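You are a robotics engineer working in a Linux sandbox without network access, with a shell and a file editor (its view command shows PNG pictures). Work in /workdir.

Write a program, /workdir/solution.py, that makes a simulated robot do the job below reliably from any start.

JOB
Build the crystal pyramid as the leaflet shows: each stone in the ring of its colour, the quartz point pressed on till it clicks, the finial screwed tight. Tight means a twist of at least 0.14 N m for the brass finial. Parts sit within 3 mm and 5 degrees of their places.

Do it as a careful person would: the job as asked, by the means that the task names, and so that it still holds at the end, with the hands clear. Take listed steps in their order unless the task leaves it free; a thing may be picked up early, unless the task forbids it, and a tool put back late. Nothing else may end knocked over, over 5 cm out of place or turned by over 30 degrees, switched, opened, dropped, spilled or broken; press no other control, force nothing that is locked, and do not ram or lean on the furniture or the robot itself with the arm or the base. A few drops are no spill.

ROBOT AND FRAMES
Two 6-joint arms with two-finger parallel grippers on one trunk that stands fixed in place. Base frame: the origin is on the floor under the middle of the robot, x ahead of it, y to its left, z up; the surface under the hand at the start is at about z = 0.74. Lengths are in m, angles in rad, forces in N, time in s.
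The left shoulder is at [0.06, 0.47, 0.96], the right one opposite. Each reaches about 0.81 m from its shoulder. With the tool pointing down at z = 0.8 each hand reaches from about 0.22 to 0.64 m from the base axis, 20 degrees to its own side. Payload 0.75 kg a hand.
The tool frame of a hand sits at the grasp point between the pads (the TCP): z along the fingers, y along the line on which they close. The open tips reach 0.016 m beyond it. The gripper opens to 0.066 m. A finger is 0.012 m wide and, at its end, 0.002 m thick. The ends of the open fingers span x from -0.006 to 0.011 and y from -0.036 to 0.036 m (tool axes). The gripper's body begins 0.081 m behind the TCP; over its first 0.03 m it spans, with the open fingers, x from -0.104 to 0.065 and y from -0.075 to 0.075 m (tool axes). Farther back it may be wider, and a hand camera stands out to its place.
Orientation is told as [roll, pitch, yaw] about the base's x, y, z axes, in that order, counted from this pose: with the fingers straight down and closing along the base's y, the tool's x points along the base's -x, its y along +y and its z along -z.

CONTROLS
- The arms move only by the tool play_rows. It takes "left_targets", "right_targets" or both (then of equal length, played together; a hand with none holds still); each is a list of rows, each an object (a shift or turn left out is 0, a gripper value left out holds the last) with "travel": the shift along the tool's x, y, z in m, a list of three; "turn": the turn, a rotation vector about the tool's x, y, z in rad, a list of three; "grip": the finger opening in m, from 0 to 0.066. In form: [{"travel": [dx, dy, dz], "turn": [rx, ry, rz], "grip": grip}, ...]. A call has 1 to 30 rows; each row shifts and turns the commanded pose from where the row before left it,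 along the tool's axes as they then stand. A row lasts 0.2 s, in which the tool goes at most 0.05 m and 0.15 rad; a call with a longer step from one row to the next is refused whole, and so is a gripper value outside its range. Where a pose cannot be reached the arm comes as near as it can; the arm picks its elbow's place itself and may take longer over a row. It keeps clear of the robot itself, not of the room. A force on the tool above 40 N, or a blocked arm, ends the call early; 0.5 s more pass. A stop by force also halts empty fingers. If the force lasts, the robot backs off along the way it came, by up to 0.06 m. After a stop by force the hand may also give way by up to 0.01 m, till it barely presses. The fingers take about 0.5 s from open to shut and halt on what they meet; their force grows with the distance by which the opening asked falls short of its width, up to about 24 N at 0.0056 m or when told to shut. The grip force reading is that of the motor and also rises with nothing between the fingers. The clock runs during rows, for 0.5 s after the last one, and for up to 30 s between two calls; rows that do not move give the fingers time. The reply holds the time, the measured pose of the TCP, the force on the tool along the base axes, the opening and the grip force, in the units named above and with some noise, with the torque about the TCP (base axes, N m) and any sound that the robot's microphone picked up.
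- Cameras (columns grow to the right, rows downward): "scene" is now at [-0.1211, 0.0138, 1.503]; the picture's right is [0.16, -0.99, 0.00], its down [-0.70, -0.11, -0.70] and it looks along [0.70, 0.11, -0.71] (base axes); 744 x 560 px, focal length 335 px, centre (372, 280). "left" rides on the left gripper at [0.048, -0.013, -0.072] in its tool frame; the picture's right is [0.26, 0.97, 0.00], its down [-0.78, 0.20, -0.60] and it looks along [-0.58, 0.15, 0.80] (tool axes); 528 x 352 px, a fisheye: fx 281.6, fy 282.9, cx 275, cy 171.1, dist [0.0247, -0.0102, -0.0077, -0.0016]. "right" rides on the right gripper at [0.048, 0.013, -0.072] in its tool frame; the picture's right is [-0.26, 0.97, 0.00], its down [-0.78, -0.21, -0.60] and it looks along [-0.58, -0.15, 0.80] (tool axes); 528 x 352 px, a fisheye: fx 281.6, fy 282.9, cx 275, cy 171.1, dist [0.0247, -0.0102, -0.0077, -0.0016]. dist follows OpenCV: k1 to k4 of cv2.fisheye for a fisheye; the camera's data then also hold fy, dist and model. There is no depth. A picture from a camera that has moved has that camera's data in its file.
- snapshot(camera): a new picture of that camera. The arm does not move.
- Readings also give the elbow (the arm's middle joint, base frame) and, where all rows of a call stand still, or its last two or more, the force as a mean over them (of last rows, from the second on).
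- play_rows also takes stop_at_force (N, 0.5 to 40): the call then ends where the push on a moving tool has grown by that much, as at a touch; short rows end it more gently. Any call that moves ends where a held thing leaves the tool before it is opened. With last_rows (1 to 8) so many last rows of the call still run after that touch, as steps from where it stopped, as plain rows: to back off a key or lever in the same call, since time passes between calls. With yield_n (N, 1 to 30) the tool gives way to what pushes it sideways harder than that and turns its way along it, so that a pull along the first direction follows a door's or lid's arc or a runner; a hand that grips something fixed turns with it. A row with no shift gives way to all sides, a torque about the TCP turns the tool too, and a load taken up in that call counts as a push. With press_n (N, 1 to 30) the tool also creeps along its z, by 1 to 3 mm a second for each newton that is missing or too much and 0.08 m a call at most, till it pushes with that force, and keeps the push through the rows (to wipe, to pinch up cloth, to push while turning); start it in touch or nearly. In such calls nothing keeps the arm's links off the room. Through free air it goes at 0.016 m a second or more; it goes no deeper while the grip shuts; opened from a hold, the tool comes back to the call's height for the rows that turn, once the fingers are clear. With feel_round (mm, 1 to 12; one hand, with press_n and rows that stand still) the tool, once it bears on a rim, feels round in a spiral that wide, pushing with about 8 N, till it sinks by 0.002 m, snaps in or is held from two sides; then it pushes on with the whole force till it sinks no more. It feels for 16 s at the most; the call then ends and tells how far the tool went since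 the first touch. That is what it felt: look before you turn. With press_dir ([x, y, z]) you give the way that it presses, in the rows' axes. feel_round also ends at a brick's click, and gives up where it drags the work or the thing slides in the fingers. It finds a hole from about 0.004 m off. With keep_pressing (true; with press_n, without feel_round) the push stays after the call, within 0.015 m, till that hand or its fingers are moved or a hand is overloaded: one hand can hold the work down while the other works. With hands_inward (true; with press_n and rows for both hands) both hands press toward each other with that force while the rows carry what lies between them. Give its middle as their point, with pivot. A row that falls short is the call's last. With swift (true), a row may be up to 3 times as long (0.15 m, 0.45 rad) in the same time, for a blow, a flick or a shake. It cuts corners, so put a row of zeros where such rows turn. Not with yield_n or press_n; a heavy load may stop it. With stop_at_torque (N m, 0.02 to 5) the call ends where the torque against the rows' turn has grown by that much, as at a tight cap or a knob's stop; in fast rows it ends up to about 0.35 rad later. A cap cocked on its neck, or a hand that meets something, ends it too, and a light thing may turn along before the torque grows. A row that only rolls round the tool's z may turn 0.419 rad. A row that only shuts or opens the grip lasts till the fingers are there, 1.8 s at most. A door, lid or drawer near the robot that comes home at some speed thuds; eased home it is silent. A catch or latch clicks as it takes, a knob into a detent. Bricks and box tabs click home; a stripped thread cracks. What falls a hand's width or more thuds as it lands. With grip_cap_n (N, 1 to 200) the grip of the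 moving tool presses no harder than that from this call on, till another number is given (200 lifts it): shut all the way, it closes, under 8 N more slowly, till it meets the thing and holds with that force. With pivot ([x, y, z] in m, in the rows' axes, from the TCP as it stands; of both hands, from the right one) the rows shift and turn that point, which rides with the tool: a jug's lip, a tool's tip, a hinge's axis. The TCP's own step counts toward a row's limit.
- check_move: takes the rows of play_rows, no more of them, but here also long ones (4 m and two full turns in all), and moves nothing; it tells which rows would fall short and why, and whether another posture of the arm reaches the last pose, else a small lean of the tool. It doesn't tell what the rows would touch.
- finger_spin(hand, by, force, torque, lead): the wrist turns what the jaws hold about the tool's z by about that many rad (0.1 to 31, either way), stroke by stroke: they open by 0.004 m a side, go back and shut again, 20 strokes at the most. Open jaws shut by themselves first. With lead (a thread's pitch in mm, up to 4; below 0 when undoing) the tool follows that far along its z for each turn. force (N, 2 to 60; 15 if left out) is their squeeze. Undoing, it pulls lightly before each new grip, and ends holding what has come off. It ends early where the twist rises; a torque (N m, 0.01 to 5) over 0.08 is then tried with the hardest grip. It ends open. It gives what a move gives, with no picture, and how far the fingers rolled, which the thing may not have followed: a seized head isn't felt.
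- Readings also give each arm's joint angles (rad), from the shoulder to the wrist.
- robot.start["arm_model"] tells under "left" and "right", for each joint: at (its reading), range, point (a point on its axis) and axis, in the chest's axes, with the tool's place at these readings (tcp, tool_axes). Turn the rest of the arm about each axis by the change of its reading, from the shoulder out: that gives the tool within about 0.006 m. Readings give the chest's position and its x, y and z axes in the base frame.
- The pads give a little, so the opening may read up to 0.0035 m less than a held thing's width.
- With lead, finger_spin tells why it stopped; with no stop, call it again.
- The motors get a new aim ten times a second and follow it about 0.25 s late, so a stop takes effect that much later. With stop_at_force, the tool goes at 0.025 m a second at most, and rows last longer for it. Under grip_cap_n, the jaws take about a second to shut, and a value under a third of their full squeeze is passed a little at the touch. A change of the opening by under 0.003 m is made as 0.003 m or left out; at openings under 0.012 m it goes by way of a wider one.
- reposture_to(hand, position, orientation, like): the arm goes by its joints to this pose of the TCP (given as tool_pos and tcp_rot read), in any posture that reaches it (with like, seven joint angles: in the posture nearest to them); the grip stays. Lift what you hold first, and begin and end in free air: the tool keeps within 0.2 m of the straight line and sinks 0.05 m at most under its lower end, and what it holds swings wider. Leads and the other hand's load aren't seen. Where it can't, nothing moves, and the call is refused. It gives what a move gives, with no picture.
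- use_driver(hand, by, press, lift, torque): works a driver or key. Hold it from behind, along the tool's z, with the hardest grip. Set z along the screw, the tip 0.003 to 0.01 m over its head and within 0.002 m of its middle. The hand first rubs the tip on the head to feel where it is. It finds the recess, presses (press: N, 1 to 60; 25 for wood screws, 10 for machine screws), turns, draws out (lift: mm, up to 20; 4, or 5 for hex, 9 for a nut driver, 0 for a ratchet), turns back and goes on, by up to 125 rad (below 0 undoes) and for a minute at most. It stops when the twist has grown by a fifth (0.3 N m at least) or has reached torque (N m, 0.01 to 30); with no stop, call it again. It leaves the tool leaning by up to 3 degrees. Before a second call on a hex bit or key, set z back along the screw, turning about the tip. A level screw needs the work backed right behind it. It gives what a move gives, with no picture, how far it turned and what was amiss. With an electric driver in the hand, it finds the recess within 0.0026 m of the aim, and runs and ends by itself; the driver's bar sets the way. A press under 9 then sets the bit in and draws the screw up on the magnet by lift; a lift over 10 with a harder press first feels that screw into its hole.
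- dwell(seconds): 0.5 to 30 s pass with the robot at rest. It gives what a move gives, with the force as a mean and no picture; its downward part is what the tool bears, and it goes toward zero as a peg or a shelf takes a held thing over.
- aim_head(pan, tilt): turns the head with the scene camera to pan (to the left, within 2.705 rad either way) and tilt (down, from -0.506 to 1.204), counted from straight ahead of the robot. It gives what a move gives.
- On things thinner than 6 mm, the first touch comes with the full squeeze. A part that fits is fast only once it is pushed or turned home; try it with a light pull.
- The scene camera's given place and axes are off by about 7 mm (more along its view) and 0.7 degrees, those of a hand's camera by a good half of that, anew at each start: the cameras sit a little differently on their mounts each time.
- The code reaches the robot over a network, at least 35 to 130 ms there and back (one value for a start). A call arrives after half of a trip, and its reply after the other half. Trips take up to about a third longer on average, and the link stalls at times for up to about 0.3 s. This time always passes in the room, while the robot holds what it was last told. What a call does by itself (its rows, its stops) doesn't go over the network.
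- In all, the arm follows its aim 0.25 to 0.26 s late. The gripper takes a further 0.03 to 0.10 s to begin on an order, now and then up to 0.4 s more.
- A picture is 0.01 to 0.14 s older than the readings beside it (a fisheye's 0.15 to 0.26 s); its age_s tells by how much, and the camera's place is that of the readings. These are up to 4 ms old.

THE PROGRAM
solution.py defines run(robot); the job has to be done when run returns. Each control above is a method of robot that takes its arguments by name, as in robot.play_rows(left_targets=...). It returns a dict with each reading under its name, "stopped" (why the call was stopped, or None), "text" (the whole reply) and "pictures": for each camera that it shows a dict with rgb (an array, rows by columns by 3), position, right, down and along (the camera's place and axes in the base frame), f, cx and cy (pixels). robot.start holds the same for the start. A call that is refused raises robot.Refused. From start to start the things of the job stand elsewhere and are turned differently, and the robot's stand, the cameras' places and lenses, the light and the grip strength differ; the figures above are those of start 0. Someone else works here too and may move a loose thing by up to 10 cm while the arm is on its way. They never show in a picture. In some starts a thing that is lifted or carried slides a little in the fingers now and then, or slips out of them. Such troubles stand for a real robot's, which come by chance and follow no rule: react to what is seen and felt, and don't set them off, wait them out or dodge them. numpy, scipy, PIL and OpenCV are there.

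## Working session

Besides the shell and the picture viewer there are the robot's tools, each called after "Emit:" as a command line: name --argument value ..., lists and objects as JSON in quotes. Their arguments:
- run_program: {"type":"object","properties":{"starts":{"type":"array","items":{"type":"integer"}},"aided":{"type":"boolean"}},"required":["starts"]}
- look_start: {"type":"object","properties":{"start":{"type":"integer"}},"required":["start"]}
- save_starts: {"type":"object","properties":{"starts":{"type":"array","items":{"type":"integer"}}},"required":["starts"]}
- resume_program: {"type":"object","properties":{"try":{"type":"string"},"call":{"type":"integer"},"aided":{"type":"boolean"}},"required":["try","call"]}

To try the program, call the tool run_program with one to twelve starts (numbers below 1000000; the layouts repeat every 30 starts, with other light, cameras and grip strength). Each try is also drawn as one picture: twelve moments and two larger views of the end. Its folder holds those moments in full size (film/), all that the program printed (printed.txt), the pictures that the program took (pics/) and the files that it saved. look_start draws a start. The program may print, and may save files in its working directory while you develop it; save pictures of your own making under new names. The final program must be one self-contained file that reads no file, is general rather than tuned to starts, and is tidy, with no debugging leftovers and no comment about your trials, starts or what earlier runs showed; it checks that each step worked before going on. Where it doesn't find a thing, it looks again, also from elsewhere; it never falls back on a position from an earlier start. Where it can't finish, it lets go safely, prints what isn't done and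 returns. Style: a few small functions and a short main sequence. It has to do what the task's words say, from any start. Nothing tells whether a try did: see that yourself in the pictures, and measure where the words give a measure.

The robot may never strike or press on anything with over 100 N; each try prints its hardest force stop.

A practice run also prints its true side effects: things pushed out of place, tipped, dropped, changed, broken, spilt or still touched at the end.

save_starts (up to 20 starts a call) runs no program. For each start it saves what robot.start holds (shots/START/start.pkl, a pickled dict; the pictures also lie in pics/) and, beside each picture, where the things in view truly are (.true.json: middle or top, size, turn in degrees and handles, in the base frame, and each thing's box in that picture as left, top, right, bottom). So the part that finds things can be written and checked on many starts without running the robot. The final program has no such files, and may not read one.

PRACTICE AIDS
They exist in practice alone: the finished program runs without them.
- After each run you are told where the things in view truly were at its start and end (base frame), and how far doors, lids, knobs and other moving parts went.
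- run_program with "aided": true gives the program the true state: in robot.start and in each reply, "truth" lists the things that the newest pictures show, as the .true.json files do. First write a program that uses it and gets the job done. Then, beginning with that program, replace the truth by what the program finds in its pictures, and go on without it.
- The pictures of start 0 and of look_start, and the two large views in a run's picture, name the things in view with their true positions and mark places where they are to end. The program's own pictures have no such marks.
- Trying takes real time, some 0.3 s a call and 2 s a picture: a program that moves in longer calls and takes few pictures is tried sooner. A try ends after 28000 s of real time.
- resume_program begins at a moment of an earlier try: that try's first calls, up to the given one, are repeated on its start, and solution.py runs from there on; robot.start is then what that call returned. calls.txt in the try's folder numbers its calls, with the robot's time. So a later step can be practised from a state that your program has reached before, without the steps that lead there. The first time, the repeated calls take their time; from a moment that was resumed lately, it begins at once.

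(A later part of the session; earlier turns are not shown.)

```bash
cd /workdir && cat src/j_moves.py && cat dev/fin1.py
```

```text
# ---------------------------------------------------------------------------------------------- getting about and looking

def way_across(bench, arm, goal, opening):
    """The lowest poses that lead from over the hand to over a goal: straight, or else by a way farther from the table's end."""
    space, floor = Space(arm, bench.obstacles(arm.load), opening), TABLE + 0.06 * (norm(goal[:2, 3] - arm.pose[:2, 3]) > 0.06)
    tree, lowest = KDTree(space.points), carry(arm.hold, arm.load.shape.skin[::3]) if arm.load else PAD[None, :3, 3]

    def free(joints, least_room):
        pose = arm.pose_at(joints)
        points = carry(pose, lowest)
        return min(space.gaps(pose).min(), tree.query(points)[0].min(), points[:, 2].min() - floor) > 0.022 and arm.room(joints) > least_room

    for inward, level in itertools.product((0, 0.12), np.arange(0.78, 1.14, 0.015)):
        up, over = (raised(pose, max(level - pose[2, 3], 0)) for pose in (arm.pose, goal))
        aside = [frame((0, -inward * arm.side, 0)) @ pose for pose in (up, over) if inward]
        stops = [arm.joints_for(arm.within_reach(pose)) for pose in (up, *aside, over)]
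        least_room = min(arm.room(stops[0]), arm.room(stops[-1]), 0.006) - 0.002
        if all(free(joints, least_room) for start, end in zip(stops, stops[1:]) for joints in arm.arc(start, end)):
            return [up, *aside, over]
    raise Trouble('there is no free way')


def travel(bench, arm, goal, opening=None):
    """Goes up, across and down to a pose."""
    up, *across = way_across(bench, arm, goal, max(opening or 0, arm.opening))
    if up[2, 3] > arm.pose[2, 3]:
        arm.plumb(up)
    for pose in across:
        arm.sweep(arm.within_reach(pose), opening)
    if across[-1][2, 3] > goal[2, 3]:
        arm.plumb(raised(goal, max(arm.pose[2, 3] - goal[2, 3] - 0.004, 0)), 0.004)
        arm.plumb(goal)


def park(bench, arm):
    if norm(arm.pose[:3, 3] - arm.rest_pose()[:3, 3]) > 0.04:
        travel(bench, arm, arm.rest_pose())


def look_from(bench, arm, pose):
    park(bench, bench.other(arm))
    travel(bench, arm, pose, OPEN)
    return arm.picture()


def clear_views(bench, arm, target, heights):
    space = Space(arm, bench.obstacles(), OPEN)
    return [view for view in views_of(arm, target, heights) if min(space.gaps(view).min(), arm.room(arm.joints_for(view))) > 0.025]


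def look_around(bench):
    """Pictures of the whole table from both hands and from the head."""
    pictures = []
    for arm in bench.arms:
        for x, y in ((0.3, 0.36), (0.6, 0.38), (0.58, 0.1), (0.3, 0.1)):
            pictures += [look_from(bench, arm, view) for view in clear_views(bench, arm, np.array([x, y * arm.side, TABLE]), (1.0,))[:1]]
        park(bench, arm)
    return pictures + [bench.head_picture()]


def look_at(bench, thing, count):
    """Close pictures of a thing from several of the sides on which least hides it."""
    target, points, others = thing.skin.mean(0), thing.skin[::len(thing.skin) // 60 + 1], bench.things(thing, bench.plinth)
    for arm, height in itertools.product(bench.arms[::1 if target[1] > -0.05 else -1], (0.08, 0.12, 0.17, 0.22)):
        views = clear_views(bench, arm, target, (target[2] + height + (0.08 if thing.shape.blocks else 0),))
        if len(views) >= 3 * count:
            shares = [in_sight(carry(view, arm.lens[:3, 3]), points, others).mean() for view in views]
            views = [view for view, share in zip(views, shares) if share >= 0.85 * sorted(shares)[-2 * count]]
            return [look_from(bench, arm, view) for view in most_unlike(arm, views[:8 * count], count)]
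    return []


def lookout(bench, arm, part, pose):
    """The lowest pose behind a grasp at which the open hand is clear of the part and of all else."""
    space, back = Space(arm, bench.obstacles(), OPEN), pose[:3, 2] * (0.6, 0.6, 1) / pose[2, 2]
    rise = part.skin[:, 2].max() + 0.025 - (pose @ PAD)[2, 3]
    while rise < 0.25 and min(space.gaps(frame(rise * back) @ pose).min(), arm.room(arm.joints_for(frame(rise * back) @ pose))) < 0.015:
        rise += 0.01
    return arm.within_reach(frame(rise * back) @ pose)


# ---------------------------------------------------------------------------------------------- taking and placing

STROKE, FIRM_TWIST, FULL_TWIST = 2.1, 0.17, 0.22


def pick(bench, arm, part, grasp):
    """Looks at a part from close by, and takes hold of it."""
    planned = part.pose @ grasp
    part.shunned.append(planned)
    picture = look_from(bench, arm, lookout(bench, arm, part, planned))
    if part.seated:
        bench.spot_plinth(picture)
        bench.check_seat(part, [picture])
    else:
        bench.spot(part, [picture])
        part.last_rest = part.pose
    if part.pose is None or norm(screw(inv(planned) @ part.pose @ grasp) * (1, 1, 1, 0.06, 0.06, 0.06)) > 0.012:
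        raise Trouble(f'the {part.name} has moved')
    goal = part.pose @ grasp
    arm.glide(raised(goal, arm.pose[2, 3] - goal[2, 3]), part.width + SPARE_TO_TAKE)
    arm.plumb(raised(goal, part.skin[:, 2].max() + 0.012 - (goal @ PAD)[2, 3]), 0.006)
    for gap in (0.005, 0, 0):
        if arm.pose[2, 3] - goal[2, 3] > gap + 0.001 and arm.touch(raised(goal, gap), 12 if gap else 8):
            break
    if arm.pose[2, 3] - goal[2, 3] > 0.005:
        raise Trouble(f'the fingers do not get down to the {part.name}')
    arm.grip(0)
    if not -0.0055 < arm.opening - part.width < 0.003:
        arm.grip(max(arm.opening, part.width) + SPARE_TO_LEAVE)
        part.missed.append(part.skin.mean(0))
        raise Trouble(f'the {part.name} is not in the fingers')
    off = screw(inv(arm.pose @ PAD) @ goal @ PAD) * (1, 0, 1, 0, 1, 0)
    arm.load, arm.heard = part, ''
    arm.hold = arm.first_hold = PAD @ frame(off[:3], off[3:]) @ inv(grasp @ PAD)


def lift(bench, plan, part):
    pick(bench, plan.arm, part, plan.grasp)
    part.seated = part.fitted = False
    plan.arm.plumb(raised(plan.arm.pose, 0.02), 0.004)


def check_load(bench, arm, picture):
    """Sees how the held part sits in the fingers: as it was taken, or slid down and swivelled between them."""
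    part, pads, own = arm.load, arm.pose @ PAD, picture.mount is arm.mount
    others, snug = bench.things(part) + ([] if own else [arm]), [0.001, 0.0003, 0.0015, 0.006, 0.04, 0.01] if own else [0.003] * 3 + [0.06] * 3
    as_taken = fit([picture], part.shape, arm.pose @ arm.first_hold, snug, others, (12, 8, 6, 4, 3, 2, 2), inv(arm.first_hold) @ PAD)
    drops = (0, 0.008, -0.008, 0.018, 0.03)[:5 if part.shape in RACKED else 2]
    slides = list(itertools.product(drops, (0, 0.15, -0.15, 0.3, -0.3, 0.55, -0.55)))[:1 if as_taken[1] > 0.72 else None]
    starts = [pads @ pitched(swivel) @ inv(pads) @ raised(part.pose, -drop) for drop, swivel in slides]
    best = challenge(as_taken, 6, [picture], part.shape, starts, np.hypot(snug, [0.004, 0, 0.006, 0, 0.12, 0]), others, pads)
    if best[1] > 0.4:
        part.pose, arm.hold = best[0], inv(arm.pose) @ best[0]
        arm.first_hold = arm.first_hold if best is as_taken else arm.hold


def let_go(bench, arm):
    """Opens the fingers and withdraws to where the camera sees the part."""
    part, arm.load = arm.load, None
    arm.grip(arm.opening + 0.0014 + SPARE_TO_LEAVE)
    view = lookout(bench, arm, part, arm.pose)
    arm.plumb(raised(arm.pose, view[2, 3] - arm.pose[2, 3]), 0.01)
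    arm.glide(view, OPEN)


def set_down(bench, arm, goal):
    """Rests the held part on the table."""
    part = arm.load
    travel(bench, arm, raised(goal, 0.025) @ inv(arm.hold))
    check_load(bench, arm, arm.picture())
    arm.plumb(raised(goal, 0.008) @ inv(arm.hold), 0.005)
    arm.touch(raised(goal, -0.004) @ inv(arm.hold), 6)
    part.pose = part.last_rest = frame((part.pose - goal)[:3, 3] * (1, 1, 0)) @ goal
    let_go(bench, arm)
    bench.spot(part, [arm.picture()])


def clear_way(planner, plan, route):
    parts, reserved = planner.in_the_way(plan, route)
    for part in parts:
        ferry(planner.bench, part, reserved)


def ferry(bench, part, reserved=()):
    """Moves a part to a handier place on the table; unless it is making way itself, others make way for it."""
    planner = Planner(bench, part, np.inf if reserved else TOLL, reserved)
    plan = planner.ferrying()
    if plan is NO_PLAN:
        raise Trouble(f'the {part.name} cannot be reached')
    if not reserved:
        clear_way(planner, plan, [plan.goal])
    lift(bench, plan, part)
    set_down(bench, plan.arm, plan.goal)


def put_aside(bench, arm):
    """Frees a hand of what it holds."""
    if arm.load and (arm.load is bench.plinth or arm.load.seated):
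        let_go(bench, arm)
    elif arm.load:
        park(bench, bench.other(arm))
        plan = Planner(bench, arm.load).resting({arm: [(0, inv(arm.hold), inv(arm.hold))]})
        set_down(bench, arm, arm.load.last_rest if plan is NO_PLAN else plan.goal)


def post_watcher(bench, arm):
    """Brings the other hand's camera to where it sees the plinth and this hand's load, and gives that arm."""
    watcher, holder = bench.other(arm), KDTree(carry(arm.pose, HAND.skin)[:, :2])
    for view in clear_views(bench, watcher, carry(bench.plinth.pose, np.array([0, 0, 0.05])), (0.92, 0.96)):
        if holder.query(carry(view, HAND.skin)[:, :2])[0].min() > 0.07:
            travel(bench, watcher, view, OPEN)
            return watcher
    raise Trouble('there is no place to watch from')


def aim(bench, arm, watcher, place):
    """Looks at the held part and its mate, and gives the tool pose at which the part is home."""
    part, picture = arm.load, watcher.picture()
    plinth = bench.spot_plinth(picture)
    check_load(bench, arm, picture)
    goal = plinth @ place
    if part.shape is FINIAL:
        goal[:3, 3] = bench.finial_seat(plinth, [picture])[:3, 3]
    home = goal @ inv(arm.hold)
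    if norm(goal[:2, 3] - part.pose[:2, 3]) > 0.025 or arm.slack(home) < 0.03:
        raise Trouble(f'the place of the {part.name} is out of reach')
    if Space(arm, bench.obstacles(part), part.width).gaps(home).min() < 0:
        raise Trouble(f'the {part.name} sits askew in the fingers')
    return home


def lower(arm, home):
    """Lowers the held part till it rests; a rub on the way is not taken for the bottom. A stone would wedge if it were pressed."""
    depth, is_stone = arm.load.depth, arm.load.shape in STONE.values()
    if not arm.touch(raised(home, depth + 0.002)):
        arm.touch(raised(home, 0.001 if is_stone else -0.005))
    height = arm.pose[2, 3] - home[2, 3]
    if 0.003 < height < depth - 0.003 and arm.load.shape is not FINIAL and not is_stone:
        arm.touch(raised(arm.pose, -height - 0.005), 12)


def has_entered(bench, arm, watcher, seat):
    """Tells whether all of the held part is well into its mate, and has not slid off beside it."""
    part = arm.load
    if watcher is not arm or part.shape in RACKED:
        check_load(bench, arm, watcher.picture())
    deep = (part.skin - carry(seat, part.shape.skin))[:, 2].max() < (0.0085 if part.shape is FINIAL else min(0.6 * part.depth, 0.009))
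    return deep and norm((part.pose - seat)[:2, 3]) < (0.003 if part.shape in STONE.values() else 0.006)


def check_landing(bench, arm):
    """Sees how a round part sits in the fingers while it stands on the rim of its mate, which tells its distance too."""
    part, picture = arm.load, arm.picture()
    drop = (bench.spot_plinth(picture) @ part.seat)[2, 3] + part.depth - part.pose[2, 3]
    if abs(drop) < 0.003:
        spread = [0.0015, 0.0015, 0.0002, 0.02, 0.02, 0.01]
        pose, quality, _ = fit([picture], part.shape, raised(part.pose, drop), spread, bench.things(part), (12, 8, 6, 4, 3, 2, 2))
        if quality > 0.4:
            arm.hold = arm.first_hold = inv(arm.pose) @ pose


def insert(bench, arm, goal):
    """Puts the held part into or onto its mate, and gives the arm that watches it.

    After some misses it feels for the hole; a stone would tip over from that, and is aimed a little nearer or farther instead.
    """
    part, place = arm.load, inv(bench.plinth.pose) @ goal
    part.shunned.append(goal @ inv(arm.hold))
    if part.shape is FINIAL:
        place = place @ yawed(STROKE - arm.side * arm.joints_for(goal @ inv(arm.hold))[5])
    hover, is_stone = part.depth + (0.04 if part.seat[2, 3] < 0.02 else 0.028), part.shape in STONE.values()
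    travel(bench, arm, raised(bench.plinth.pose @ place, hover) @ inv(arm.hold))
    watcher = post_watcher(bench, arm) if part.shape is TIE else arm
    for misses, nudge in enumerate((0, 0, 0.0012, 0.0012, -0.0012, 0.002)):
        for gap in (0.013, 0.006):
            home = aim(bench, arm, watcher, place)
            home[:2, 3] += is_stone * nudge * unit(home[:2, 0])
            arm.plumb(raised(home, part.depth + gap), 0.004)
        seat = home @ arm.hold
        lower(arm, home)
        part.seated = has_entered(bench, arm, watcher, seat)
        if misses >= 2 and not (part.seated or is_stone or part.shape is TIE):
            arm.feel()
            part.seated = has_entered(bench, arm, watcher, seat)
        if part.seated:
            return watcher
        if part.order > 4:
            check_landing(bench, arm)
        arm.plumb(raised(arm.pose, seat[2, 3] + hover - part.pose[2, 3]), 0.005)
    raise Trouble(f'the {part.name} does not go home')


def click_home(arm):
    """Presses the quartz point down, and tells whether it clicked."""
    for force, wobble in ((26, 0), (30, 0.004), (32, 0.007)):
        if 'snap' not in arm.heard:
            arm.push(force, wobble)
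    arm.grip(arm.load.width + SPARE_TO_LEAVE)
    return 'snap' in arm.heard


def wring(arm):
    """Twists on in small steps till the torque reads well above what is asked for. Tells whether it got firm."""
    torques = [0, 0, 0]
    while np.mean(torques[-3:]) < FULL_TWIST and len(torques) < 20:
        arm.roll(arm.side * arm.sent[5] - 0.04)
        torques.append(arm.reply[arm.name + '_torque'][2])
    return np.mean(torques[-3:]) > FIRM_TWIST


def screw_tight(bench, arm):
    """Screws the finial on stroke by stroke, and tells whether it came down on the frame and withstood a firm twist."""
    part, gap, snug = arm.load, 0.005, False
    for _ in range(20):
        resisted = wring(arm) if snug else 'torque' in (arm.roll(-STROKE, stop_at_torque=FIRM_TWIST) or '')
        arm.grip(part.width + SPARE_TO_TAKE)
        picture = arm.picture()
        seat = bench.finial_seat(bench.spot_plinth(picture), [picture])
        pose = bench.near_seat(part, raised(seat, gap), [picture], 0.0001)
        if pose is None:
            return False
        gap = pose[2, 3] - seat[2, 3]
        if snug and resisted:
            return True
        snug = resisted and gap < 0.002
        arm.plumb(raised(arm.pose, 0.008), 0.004)
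        arm.roll(STROKE)
        arm.plumb(pointing(heading(-arm.pose[:, 0]), 0, pose[:3, 3] + (0, 0, part.pinch[2] + PAD[2, 3])), 0.003)
        arm.grip(0)
    return False


import sys; sys.path.insert(0,'/workdir/dev')
from pv import *
files,P,F,K=pics_of('/workdir/runs/021_start166'); files=files[len(files)-len(P):]
def prof(x): return Shape(lathe('brass',[(0,x[0]),(x[1],x[0]),(x[2],x[3]),(x[4],x[5]),(x[6],x[7]),(x[8],0.3)]),[circle(np.zeros(3),3,10)][:0])
def sphere(n):
    k=np.arange(n)+0.5; return [yawed(2.39996*i)@pitched(np.arccos(1-2*i/n)) for i in k]
x0=np.array([8,4,6,12.5,17,14,24,10,30.]); sh=prof(x0); mid=frame((0,0,0.0145))
data=[]
for n in (141,160,169,111,184,218,237,106,107,108,109,158,129,257,260):
    p=getpic(files,P,n); best=max([f for f in F[n] if f[2]=='FINIAL'],key=lambda f:f[5]); p.pose=best[6]; c=carry(best[4],np.array([0,0,0.013]))
    t=time.time(); fs=[fit([p],sh,frame(c)@R@inv(mid),[0.003]*3+[0.4,0.4,0.1],(),(6,4,3,2,2),mid) for R in sphere(40)]
    fs.sort(key=lambda r:-r[1]); data.append((p,fs[0][0])); print(n,'%.1fs'%(time.time()-t),'old %.2f'%best[5],*['%.2f/%.2f'%(r[1],r[0][2,2]) for r in fs[:8]])
pickle.dump([(n[1],n[0].pose) for n in data],open('/tmp/fin.pkl','wb'))
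grid([draw(p,[(sh,T)],260,3 if norm(p.pose[:3,3]-T[:3,3])>0.13 else 2,gamma=0.8) for p,T in data],'/tmp/v.png',5)
```

```bash
cd /workdir && cat src/d_vision.py; nproc
```

```text
# ---------------------------------------------------------------------------------------------- pictures

# Colour classes against the mat: mean and spread of log(red / blue), log(red * blue / green ** 2) and log(brightness).
PALETTE = [
    ('mat', 0.00, 0.00, -0.03, 0.04, 0.025, 0.14), ('mat', 0.05, 0.00, -0.45, 0.07, 0.035, 0.25),
    ('wood', 0.34, -0.03, 0.15, 0.05, 0.03, 0.10), ('wood', 0.49, -0.03, -0.15, 0.09, 0.035, 0.18),
    ('walnut', 0.44, 0.15, -0.52, 0.10, 0.04, 0.14), ('walnut', 0.40, 0.12, -1.10, 0.15, 0.06, 0.35),
    ('black', 0.00, 0.10, -1.40, 0.16, 0.08, 0.45),
    ('white', -0.02, 0.12, 0.05, 0.06, 0.03, 0.25), ('white', -0.12, 0.15, -0.60, 0.07, 0.035, 0.22),
    ('white', 0.12, 0.10, -0.42, 0.06, 0.03, 0.20),
    ('copper', 0.50, 0.12, -0.10, 0.16, 0.05, 0.20), ('copper', 0.76, 0.16, -0.41, 0.11, 0.04, 0.20),
    ('copper', 1.00, 0.11, -0.62, 0.16, 0.06, 0.25),
    ('brass', 0.64, -0.29, 0.00, 0.18, 0.10, 0.22), ('brass', 1.12, -0.53, -0.42, 0.18, 0.08, 0.22),
    ('blue', -0.88, 0.39, -1.08, 0.18, 0.06, 0.32), ('blue', -0.59, 0.48, -0.62, 0.16, 0.07, 0.18),
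    ('pink', 0.25, 0.56, -0.10, 0.07, 0.09, 0.28), ('purple', -0.22, 0.98, -0.60, 0.09, 0.14, 0.30),
    ('green', -0.13, -0.58, -0.40, 0.10, 0.12, 0.15), ('green', -0.27, -0.88, -0.92, 0.09, 0.12, 0.28),
]
# From afar, thin copper and the wound disc blend into other browns.
BLENDS = {'copper': ('copper', 'walnut'), 'black': ('black', 'copper', 'walnut')}
CLASSES = list(dict.fromkeys(row[0] for row in PALETTE))


def sample(image, pixels):
    flat = pixels.reshape(-1, 2).astype('f4')
    padded = np.resize(flat, (len(flat) // 512 + 1, 512, 2))
    values = cv2.remap(image, padded, None, cv2.INTER_LINEAR, borderMode=cv2.BORDER_REPLICATE)
    return values.reshape(-1, *image.shape[2:])[:len(flat)].reshape(*pixels.shape[:-1], *image.shape[2:])


def in_sight(eye, points, others, margin=0.001):
    """Tells which points no other thing hides from an eye."""
    seen, rays = np.ones(len(points), bool), points - eye - 0.002 * unit(points - eye)
    for thing in others:
        seen[seen] = ~thing.shape.hides(carry(inv(thing.pose), eye), rays[seen] @ thing.pose[:3, :3], margin)
    return seen


class Picture:
    """A picture with its lens and its camera's pose; a hand's picture also knows where the fingers are."""

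    def __init__(self, data, pose, mount=None, opening=0.0):
        self.rgb, self.pose, self.mount = data['rgb'], pose, mount
        self.focal = np.array([data['f'], data.get('fy', data['f'])])
        self.centre = np.array([data['cx'], data['cy']])
        self.fisheye = np.r_[np.array(data['dist'])[::-1], 1] if mount is not None else None
        self.circle = 1.02 * data['f'] if mount is not None else np.inf
        self.fingers = hand_blocks(opening)[:4] if mount is not None else []
        self.light = cv2.GaussianBlur((self.rgb.astype('f4') / 128) ** 2.2, (0, 0), 0.7)
        self.likeness = None

    def project(self, points):
        local = carry(inv(self.pose), points)
        if self.fisheye is None:
            return self.centre + self.focal * local[..., :2] / np.maximum(local[..., 2:], 0.01)
        angle = np.minimum(np.arctan2(norm(local[..., :2], axis=-1), local[..., 2]), 1.35)[..., None]
        return self.centre + self.focal * unit(local[..., :2]) * angle * np.polyval(self.fisheye, angle ** 2)

    def shows(self, points, others=(), margin=0.001):
        """Tells which points lie in the picture, clear of the fingers and of other things."""
        pixels, eye = self.project(points), self.pose[:3, 3]
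        seen = (pixels > 4).all(1) & (pixels < np.array(self.rgb.shape[1::-1]) - 5).all(1) & (norm(pixels - self.centre, axis=1) < self.circle)
        if self.fingers:
            to_tool = self.mount @ inv(self.pose)
            seen[seen] = ~meets_blocks(self.fingers, self.mount[:3, 3], (points[seen] - eye) @ to_tool[:3, :3].T, margin)
        seen[seen] = in_sight(eye, points[seen], others, margin)
        return seen

    def clear_pixels(self):
        """The pixels that lie inside the lens's circle and clear of the fingers, as ones."""
        height, width = self.rgb.shape[:2]
        if self.fisheye is None:
            return np.ones((height, width), 'f4')
        spots = (np.mgrid[1.5:width:4, 1.5:height:4].T.reshape(-1, 2) - self.centre) / self.focal
        angles = np.linspace(0, 1.35, 50)
        angle = np.interp(norm(spots, axis=1), angles * np.polyval(self.fisheye, angles ** 2), angles)[:, None]
        clear = self.shows(carry(self.pose, 0.2 * np.c_[unit(spots) * np.sin(angle), np.cos(angle)]), margin=0.002)
        return cv2.resize(clear.reshape(-1, len(np.arange(1.5, width, 4))).astype('f4'), (width, height))

    def free_pixels(self, known):
        """The pixels that neither the fingers nor the points of known things hide, as ones."""
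        free = self.clear_pixels()
        if len(known):
            sizes = 0.005 * self.focal[0] / norm(known - self.pose[:3, 3], axis=1)
            for (u, v), size in zip(self.project(known).round().astype(int).tolist(), np.ceil(sizes).astype(int).tolist()):
                cv2.circle(free, (u, v), size, 0, -1)
        return free

    def silhouette(self, points):
        """Tells which pixels a convex thing with these points covers."""
        hull = cv2.convexHull(np.round(8 * self.project(points)).astype('i4'))
        return cv2.fillConvexPoly(np.zeros(self.rgb.shape[:2], 'u1'), hull, 1, shift=3) > 0

    def like(self, names):
        return self.likeness[..., [CLASSES.index(name) for name in names]].sum(2, dtype='f4') / 255

    def classify(self, mat):
        """Works out, for each pixel, how likely each colour class is."""
        logs = np.log((cv2.GaussianBlur(self.rgb.astype('f4'), (0, 0), 0.6) + 6) / (mat + 6)).astype('f4')
        traits = logs @ np.array([[1, 1, 0.5], [0, -2, 0.5], [-1, 1, 0]], 'f4')
        odds = np.zeros((*logs.shape[:2], len(CLASSES)), 'f4')
        for name, *numbers in PALETTE:
            mean, spread = np.array(numbers, 'f4').reshape(2, 3)
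            odds[..., CLASSES.index(name)] += (1 + (((traits - mean) / spread) ** 2).sum(2) / 8) ** -5.5 / spread.prod() ** 0.5
        self.likeness = (255 * odds / (odds.sum(2, keepdims=True) + 1e-3)).astype('u1')


def mat_colour(pictures):
    """The colour of the cutting mat, the least red of the large surfaces in front of the robot."""
    points = slab_points(0.33, 0.55, -0.3, 0.4, TABLE)
    colours = np.concatenate([sample(picture.rgb, picture.project(points[picture.shows(points)])) for picture in pictures]) + 6.0
    colours = colours[colours[:, 1] > 0.6 * np.median(colours[:, 1])]
    redness = np.log(colours[:, 0] / colours[:, 1])
    return np.median(colours[np.abs(redness - np.percentile(redness, 15)) < 0.035], 0) - 6


def outline(picture, shape, pose, others):
    """The visible edge samples of a thing: places, pixels, picture normals, and whether they bound its silhouette."""
    eye = carry(inv(pose), picture.pose[:3, 3])
    edges = np.concatenate([shape.rims, *(side_edges(solid, eye) for solid in shape.solids)])
    step = unit(np.cross(edges[:, :3] - eye, edges[:, 3:]))
    hit = [meets_solids(shape.solids, eye, 3 * (edges[:, :3] + sign * 1e-4 * step - eye)) for sign in (1, -1)]
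    edges[hit[0], 3:] *= -1
    marks = shape.marks[~meets_solids(shape.solids, eye, 0.99 * (shape.marks[:, :3] - eye))]
    edges = np.r_[edges[hit[0] != hit[1]], marks]
    bounds = np.arange(len(edges)) < len(edges) - len(marks)
    points = carry(pose, edges[:, :3])
    seen = picture.shows(points, others)
    points, pixels = points[seen], picture.project(points[seen])
    along = unit(picture.project(points + 1e-4 * unit(edges[seen, 3:]) @ pose[:3, :3].T) - pixels)
    return points, pixels, np.c_[-along[:, 1], along[:, 0]], bounds[seen]


def find_edges(picture, pixels, normals, radius, favour=1.0):
    """Looks along each normal for the best step in colour; gives its distance in pixels and its contrast."""
    steps = np.arange(-radius - 1, radius + 1.01, 0.5)
    line = sample(picture.light, pixels[:, None] + normals[:, None] * steps[:, None])
    slope = norm(line[:, 2:] - line[:, :-2], axis=2)
    contrast = slope / (norm(line[:, 1:-1], axis=2) + 0.15)
    steps, rows = steps[1:-1], np.arange(len(pixels))
    peak = np.pad((slope[:, 1:-1] >= slope[:, 2:]) & (slope[:, 1:-1] >= slope[:, :-2]), ((0, 0), (1, 1)))
    merit = peak * np.minimum(contrast, 0.3) * favour * np.exp(-0.5 * (steps / radius) ** 2)
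    best = merit.argmax(1).clip(1, len(steps) - 2)
    a, b, c = (slope[rows, best + k] for k in (-1, 0, 1))
    return steps[best] + 0.25 * (a - c) / np.minimum(a - 2 * b + c, -1e-9), (peak * contrast)[rows, best]


def colour_steps(picture, shape, pixels, normals, bounds, radius):
    """Along each normal, how much each place looks like the step from the thing's colours to others."""
    own = picture.like(set(shape.colours))
    steps = np.arange(-radius - 2.5, radius + 2.51, 0.5)
    line = sample(own, pixels[:, None] + normals[:, None] * steps[:, None])
    return np.where(bounds[:, None], 0.2 + line[:, :-8] * (1 - line[:, 8:]), 1)


def edge_equations(picture, shape, pose, others, radius):
    """For each edge sample: how it moves with the pose and with a blur of the outline, its miss, and its contrast."""
    points, pixels, normals, bounds = outline(picture, shape, pose, others)
    favour = colour_steps(picture, shape, pixels, normals, bounds, radius) if shape.colours else 1.0
    shift = np.stack([((picture.project(points + 1e-6 * axis) - pixels) * normals).sum(1) / 1e-6 for axis in pose[:3, :3].T], 1)
    return np.column_stack([shift, np.cross(carry(inv(pose), points), shift), bounds, *find_edges(picture, pixels, normals, radius, favour)])


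def fit(pictures, shape, prior, spread, others=(), radii=(6, 4, 3, 2, 2), about=np.eye(4)):
    """Lays a thing's edges on those in the pictures, letting it shift and turn by some spread about a frame of its own.

    Gives the pose, the share of its edges that were found, and the information matrix of the pictures.
    """
    back = about[:3, :3].T
    scaled = np.block([[back, back @ np.cross(about[:3, 3], np.eye(3))], [0 * back, back]]) / np.array(spread)[:, None]
    pose, stiffness = prior, block_diag(scaled.T @ scaled, 4)
    for radius in radii:
        rows = np.concatenate([edge_equations(picture, shape, pose, others, radius) for picture in pictures])
        slopes, misses, clear = rows[:, :7], rows[:, 7], rows[:, 8] > 0.06
        change, rough, strayed = np.zeros(7), 0.00015 * norm(slopes[:, :3], axis=1), np.r_[screw(inv(prior) @ pose), 0]
        noise = np.hypot(0.25 * radius, rough)
        for scale in (4, 2, 1, 1, 1):
            weights = clear / (1 + ((misses - slopes @ change) / (scale * noise)) ** 2) ** 2 / (2 * noise) ** 2
            information = slopes.T @ (slopes * weights[:, None])
            change = np.linalg.solve(information + stiffness, slopes.T @ (weights * misses) - stiffness @ strayed)
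        pose = pose @ frame(change[:3], change[3:6])
    found = clear & (np.abs(misses - slopes @ change) < np.hypot(0.9, 3 * rough))
    return pose, found.sum() / (len(found) + 8), information[:6, :6]


def support(pictures, shape, pose, others):
    """How much of a thing's outline the pictures bear out, less half of what they do not, in stretches of six pixels."""
    total = 0
    for picture in pictures:
        _, pixels, normals, bounds = outline(picture, shape, pose, others)
        misses, contrasts = find_edges(picture, pixels, normals, 2, colour_steps(picture, shape, pixels, normals, bounds, 2))
        found = (contrasts > 0.06) & (np.abs(misses) < 1.5)
        total += len(np.unique(pixels[found] // 6, axis=0)) - len(np.unique(pixels[~found] // 6, axis=0)) / 2
    return total


def challenge(favourite, margin, pictures, shape, starts, spread, others, pivot):
    """Fits a thing from other starts, about a pivot. Gives the best of these fits if it beats the favourite by a margin, else that."""
    rivals = [fit(pictures, shape, start, spread, others, (18, 12, 8, 6, 4, 3, 2, 2), inv(start) @ pivot) for start in starts]
    least_match = 0.8 * colour_match(pictures, shape, favourite[0], others)
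    return max([favourite] + [rival for rival in rivals if rival[1] > 0.5 and colour_match(pictures, shape, rival[0], others) >= least_match],
               key=lambda result: support(pictures, shape, result[0], others) + margin * (result is favourite))


def colour_match(pictures, shape, pose, others=()):
    """How much the pictures show a thing's own colours where it should be."""
    total, count = 0.0, 0.5
    for picture, colour in itertools.product(pictures, sorted({colour for colour, _ in shape.spots})):
        spots, eye = np.array([place for own, place in shape.spots if own == colour]), carry(inv(pose), picture.pose[:3, 3])
        points = carry(pose, spots[~meets_solids(shape.solids[np.array(shape.colours, str) != colour], eye, spots - eye)])
        likeness = sample(picture.like(BLENDS.get(colour, (colour,))), picture.project(points[picture.shows(points, others)]))
        total, count = total + likeness.sum(), count + len(likeness)
    return total / count


2
```

```bash
cd /workdir && cat dev/pv.py dev/S.py | head -80; grep -n -i "finial" runs/021_start166/notes.txt | cut -c1-150 | head -90
```

```text
"""pv.py run numbers... : draws traced fits on the hand pictures"""
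import sys; sys.path.insert(0,'/workdir/dev')
from S import *
SH={k:v for k,v in globals().items() if isinstance(v,Shape)}; SH.update(STONE)
def pics_of(d):
    K=kept(d); files=sorted(f for f in glob.glob(d+'/pics/*.png') if 'scene' not in f and not f.split('/')[-1].startswith('000'))
    files.sort(key=lambda f:int(f.split('/')[-1].split('_')[0]))
    P={k[1]:k for k in K if k[0]=='pic'}; F={}
    for k in K:
        if k[0]=='fit': F.setdefault(k[1],[]).append(k)
    return files,P,F,K
def getpic(files,P,n,classify=True):
    _,num,call,side,pose,mount,opening,mat,joints=P[n]; p=Picture(loadpic(files[n-1]),pose,mount,opening); p.joints=joints; p.side=side
    if mat is not None and classify: p.classify(mat)
    return p
if __name__=='__main__':
    d='/workdir/runs/'+sys.argv[1]; files,P,F,K=pics_of(d); ims=[]; opts=dict(a.split('=') for a in sys.argv[2:] if '=' in a)
    sc=float(opts.get('s',1.5)); box=int(opts.get('box',0))
    for n in [int(a) for a in sys.argv[2:] if '=' not in a]:
        p=getpic(files,P,n,False); last={}
        for f in F.get(n,[]):
            if f[2] not in last or f[5]>last[f[2]][5]-0.02: last[f[2]]=f
            p.pose=f[6]
        items=[(SH[k],f[4]) for k,f in last.items() if not(box and k=='PLINTH' and len(last)>1)]
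        im=draw(p,[] if 'raw' in opts and not box else items,box or None,sc,gamma=float(opts.get('g',0.8))); cv2.putText(im,str(n),(5,18),0,0.6,(0,255,255),2); ims.append(im)
    grid(ims,'/tmp/v.png',int(opts.get('c',2)))
import glob as _g, pickle, json, sys, time
for _f in sorted(_g.glob('/workdir/src/*.py')): exec(compile(open(_f).read(),_f,'exec'))
np.set_printoptions(precision=2,suppress=True,linewidth=200)
glob=_g
def loadpic(f):
    f=f[:-4] if f.endswith('.png') else f
    p=json.load(open(f+'.json')); p['rgb']=cv2.imread(f+'.png')[...,::-1].copy(); return p
def campose(p):
    T=np.eye(4); T[:3,:3]=Rotation.from_matrix(np.array([p['right'],p['down'],p['along']]).T).as_matrix(); T[:3,3]=p['position']; return T
def draw(pic,items,box=None,scale=3,others=(),gamma=1):
    im=cv2.resize((255*(pic.rgb[...,::-1]/255.)**gamma).astype('u1'),None,fx=scale,fy=scale,interpolation=cv2.INTER_CUBIC); allp=[]
    for shape,pose in items:
        P,uv,nr,b=outline(pic,shape,pose,others); allp.append(uv)
        for (u,v),k in zip((uv+.5)*scale-.5,b): cv2.circle(im,(int(round(u)),int(round(v))),0 if scale<3 else 1,(255,255,0) if k else (0,255,0),-1)
    if box:
        uv=np.concatenate(allp); c=(uv.min(0)+uv.max(0))/2*scale if len(uv) else np.array([0.,0]); im=cv2.getRectSubPix(im,(box,box),tuple(np.round(c)))
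    return im
def grid(ims,out,cols=4):
    h=max(i.shape[0] for i in ims); w=max(i.shape[1] for i in ims); M=np.zeros((-(-len(ims)//cols)*h,cols*w,3),'u1')
    for k,im in enumerate(ims): M[k//cols*h:k//cols*h+im.shape[0],k%cols*w:k%cols*w+im.shape[1]]=im
    cv2.imwrite(out,M)
def readlog(d):
    out=[]
    with open(d+'/log.pkl','rb') as f:
        while True:
            try: out.append(pickle.load(f))
            except EOFError: return out
def kept(d):
    out=[]
    with open(d+'/keep.pkl','rb') as f:
        while True:
            try: out.append(pickle.load(f))
            except EOFError: return out
6:  28  2015   look_at_seat finial 
7:  34  2028    fit #14 FINIAL q0.25 c0.00 [  2.3   2.    2.  -11.4  13.8   0. ]
8:  34  2028    fit #14 FINIAL q0.24 c0.05 [  5.5   8.9  -2.4 -51.3  32.1  -0. ]
9:  34  2028    check_seat finial NONE 
10:  34  2028   look_for finial 
11:  34  2028    search finial  0.36@[287 550 753]L 0.26@[343 541 755]L 0.21@[314 534 755]L 0.13@[371 531 754]L
12:  34  2028    search_build finial 0.37@[442 141 771] up0.25
13:  41  2055    fit #16 FINIAL q0.76 c0.98 [  -2.2   -6.2    4.8 -151.5  -41.3  -58.7]
14:  41  2055    fit #16 FINIAL q0.68 c0.97 [ 2.4 -2.9 -3.3 50.  20.4  0.3]
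15:  41  2055   take_off finial 
16:  41  2055    resting finial  plan(inf None None)
50:  78  2140   take_off finial 
51:  78  2140    resting finial  plan(inf None None)
84: 126  2237    take_off finial 
85: 126  2237     resting finial  plan(12.7 left 90)
86: 126  2237     ferry finial 
87: 126  2237      resting finial  plan(12.7 left 90)
88: 126  2237      pick left finial [  4 -13  15] [439 143 778]
89: 131  2249       fit #43 FINIAL q0.80 c0.98 [  0.1   0.1   0.3  -5.4 -83.7   9.2]
94: 142  2268       fit #44 FINIAL q0.81 c0.95 [-0.2  1.  -0.  -1.7 -0.3 -0. ]
95: 142  2268       fit #44 FINIAL q0.85 c0.95 [-0.5  1.7  0.4 -3.3 -1.1  0. ]
97: 148  2275       fit #45 FINIAL q0.87 c0.98 [  1.2   0.6  -1.4   0.  -50.6   0. ]
375: 381  2815  fit_part finial 
376: 381  2815   seating finial ideal plan(1.1 left 0)
377: 381  2815   seating finial  plan(inf None None)
378: 381  2815   ferry finial 
379: 381  2815    resting finial  plan(5.5 left -45)
380: 381  2815    pick left finial [ 2 -8 20] [435 350 753]
381: 386  2828     fit #106 FINIAL q0.82 c0.98 [-0.8  0.2  3.  -0.  -6.4 -0. ]
386: 396  2848     fit #107 FINIAL q0.69 c0.96 [-0.6  1.3 -0.5 -4.3 -1.3  0.1]
387: 396  2848     fit #107 FINIAL q0.63 c0.95 [ -0.5   1.   -0.5 -30.6  -8.1  -0. ]
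388: 396  2848     fit #107 FINIAL q0.70 c0.95 [ -0.3   0.8   0.6 -33.2  -8.8  -0. ]
389: 396  2848     fit #107 FINIAL q0.74 c0.95 [-0.6  1.8  0.  22.2  6.3 -0.1]
390: 396  2848     fit #107 FINIAL q0.75 c0.95 [-0.5  1.3 -0.4 14.4  4.  -0. ]
391: 396  2848     fit #107 FINIAL q0.74 c0.95 [ -0.5   1.9  -0.9 -46.3 -12.5   0. ]
392: 396  2848     fit #107 FINIAL q0.78 c0.98 [-0.5  1.2 -1.1 45.1 11.9  0.1]
393: 396  2848     fit #107 FINIAL q0.74 c0.98 [-0.9  3.2 -0.2 39.1 11.8 -0.2]
394: 396  2848     fit #107 FINIAL q0.71 c0.95 [ -0.6   1.5   6.1 -13.2  -2.1  -0.6]
395: 396  2848     fit #107 FINIAL q0.71 c0.95 [-0.8  1.7  6.5 44.5 13.5 -0.7]
396: 396  2848     fit #107 FINIAL q0.71 c0.95 [-0.8  2.1  7.1 27.9  9.2 -0.6]
397: 396  2848     fit #107 FINIAL q0.76 c0.95 [-0.5  1.2  6.7 16.4  5.4 -0.4]
398: 396  2848     fit #107 FINIAL q0.74 c0.95 [ -0.7   2.3   6.3 -42.2 -10.7  -0.2]
399: 396  2848     fit #107 FINIAL q0.74 c0.98 [-0.5  1.1  5.7 52.7 14.6 -0.1]
400: 396  2848     fit #107 FINIAL q0.76 c0.98 [-1.3  4.3  7.2 84.4 25.  -0.3]
402: 402  2857     fit #108 FINIAL q0.75 c0.95 [-0.2  0.9  0.4 -0.  -0.   0. ]
403: 402  2857   seating finial  plan(1.4 left 0)
404: 402  2857   pick left finial [ 0  0 25] [423 309 740]
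405: 408  2866    fit #109 FINIAL q0.79 c0.98 [-0.1  0.1  0.3  0.   0.   0. ]
412: 418  2881    fit #110 FINIAL q0.86 c0.96 [-0.2  0.3  0.3  1.2  0.4 -0.7]
413: 418  2881    fit #110 FINIAL q0.85 c0.95 [-0.5  0.8  0.9  9.8  2.6 -1. ]
417: 420  2884    fit #111 FINIAL q0.84 c0.91 [-0.3  0.4  0.4  7.1  1.9 -0.7]
418: 420  2884    fit #111 FINIAL q0.86 c0.91 [-0.5  1.2  1.  40.2 10.4 -0.8]
425: 424  2888     fit #112 FINIAL q0.67 c0.93 [ 0.7 -1.9  0.1  4.9  4.9 -0. ]
427: 426  2891    fit #113 FINIAL q0.70 c0.96 [-0.2  0.4  0.7 -0.5 -0.  -0.5]
428: 426  2891    fit #113 FINIAL q0.78 c0.96 [-0.5  1.1  1.8 -7.5 -1.8 -1.3]
429: 426  2891    fit #113 FINIAL q0.77 c0.95 [-0.9  2.5  3.1  7.2  1.6 -1.3]
430: 426  2891    fit #113 FINIAL q0.73 c0.96 [-0.4  1.3  1.4 27.4  7.5 -0.4]
431: 426  2891    fit #113 FINIAL q0.81 c0.96 [ -0.6   1.8   3.4 -45.1 -12.6  -1.1]
432: 426  2891    fit #113 FINIAL q0.70 c0.95 [-0.9  2.5  2.7 40.3 10.9 -1. ]
433: 426  2891    fit #113 FINIAL q0.71 c0.94 [ -0.5   1.8   3.9 -34.1  -9.2  -0.4]
434: 426  2891    fit #113 FINIAL q0.71 c0.95 [-0.8  1.7  1.8  6.6  2.8 -1.8]
435: 426  2891    fit #113 FINIAL q0.75 c0.96 [-0.4  1.   9.6 -8.5 -1.7 -0.8]
436: 426  2891    fit #113 FINIAL q0.80 c0.96 [ -0.6   1.8  10.8 -22.7  -6.3  -0.5]
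437: 426  2891    fit #113 FINIAL q0.74 c0.96 [-0.5  1.5  9.3 37.5 10.3 -0.1]
438: 426  2891    fit #113 FINIAL q0.83 c0.95 [ -0.6   1.7  11.7 -96.3 -25.8  -0.8]
439: 426  2891    fit #113 FINIAL q0.74 c0.95 [-0.9  2.4 10.2 47.3 13.3 -0.9]
440: 426  2891    fit #113 FINIAL q0.41 c0.62 [  0.8  -2.3  -1.8 -52.8 -14.9   0.2]
441: 426  2891    fit #113 FINIAL q0.70 c0.95 [-0.7  1.6  9.4  1.5  2.1 -1.7]
445: 428  2895    fit #114 FINIAL q0.84 c0.91 [-0.1 -0.1  0.1 -0.8 -0.6 -0.4]
446: 428  2895    fit #114 FINIAL q0.85 c0.91 [-0.  -0.2 -0.1  5.9  1.2 -0.4]
453: 432  2899     fit #115 FINIAL q0.62 c0.95 [ 1.5 -3.7  0.1  8.   0.8  0. ]
455: 434  2902    fit #116 FINIAL q0.60 c0.95 [-0.2  0.6  0.8 -3.  -1.1 -0.3]
456: 434  2902    fit #116 FINIAL q0.78 c0.93 [-1.4  4.1  3.4  8.8  1.9 -1.7]
457: 434  2902    fit #116 FINIAL q0.80 c0.92 [ -1.3   3.7   3.7 -74.  -20.8  -2. ]
458: 434  2902    fit #116 FINIAL q0.87 c0.88 [-1.3  3.5  2.8  5.8  1.1 -2.5]
459: 434  2902    fit #116 FINIAL q0.77 c0.93 [-1.2  4.1  3.5 -0.8 -0.3 -0.7]
460: 434  2902    fit #116 FINIAL q0.85 c0.89 [-1.1  2.9  1.6 51.8 14.  -2.3]
461: 434  2902    fit #116 FINIAL q0.81 c0.94 [ -1.2   3.8   3.7 -51.9 -14.3  -0.9]
462: 434  2902    fit #116 FINIAL q0.82 c0.88 [-1.4  3.7  2.7 96.  26.  -2. ]
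463: 434  2902    fit #116 FINIAL q0.79 c0.92 [-1.2  3.8 11.2 -8.8 -2.1 -1.2]
464: 434  2902    fit #116 FINIAL q0.79 c0.91 [ -1.2   3.7  11.6 -62.6 -16.9  -1.2]
465: 434  2902    fit #116 FINIAL q0.87 c0.88 [-1.2  3.4 10.7 -1.9 -0.  -1.9]
466: 434  2902    fit #116 FINIAL q0.72 c0.88 [ -1.2   3.8  11.5 -79.4 -21.9  -1.2]
467: 434  2902    fit #116 FINIAL q0.85 c0.89 [-1.   2.7  9.4 46.6 13.4 -1.8]
468: 434  2902    fit #116 FINIAL q0.27 c0.59 [-0.1  0.8  1.6 17.9  4.4  0.4]
469: 434  2902    fit #116 FINIAL q0.83 c0.87 [-1.2  3.3  9.8 71.1 20.3 -2.1]
473: 436  2906    fit #117 FINIAL q0.80 c0.95 [-0.2  0.1  0.   4.3  0.7 -0.4]
474: 436  2906    fit #117 FINIAL q0.79 c0.95 [-0.2  0.1  0.1  2.7  0.3 -0.6]
484: 444  2932    fit #119 FINIAL q0.85 c0.98 [-0.2  0.   0.2  1.9 -0.  -0.5]
485: 444  2932    fit #119 FINIAL q0.81 c0.98 [-0.1  0.2  0.4  7.2  1.7 -0.2]
```

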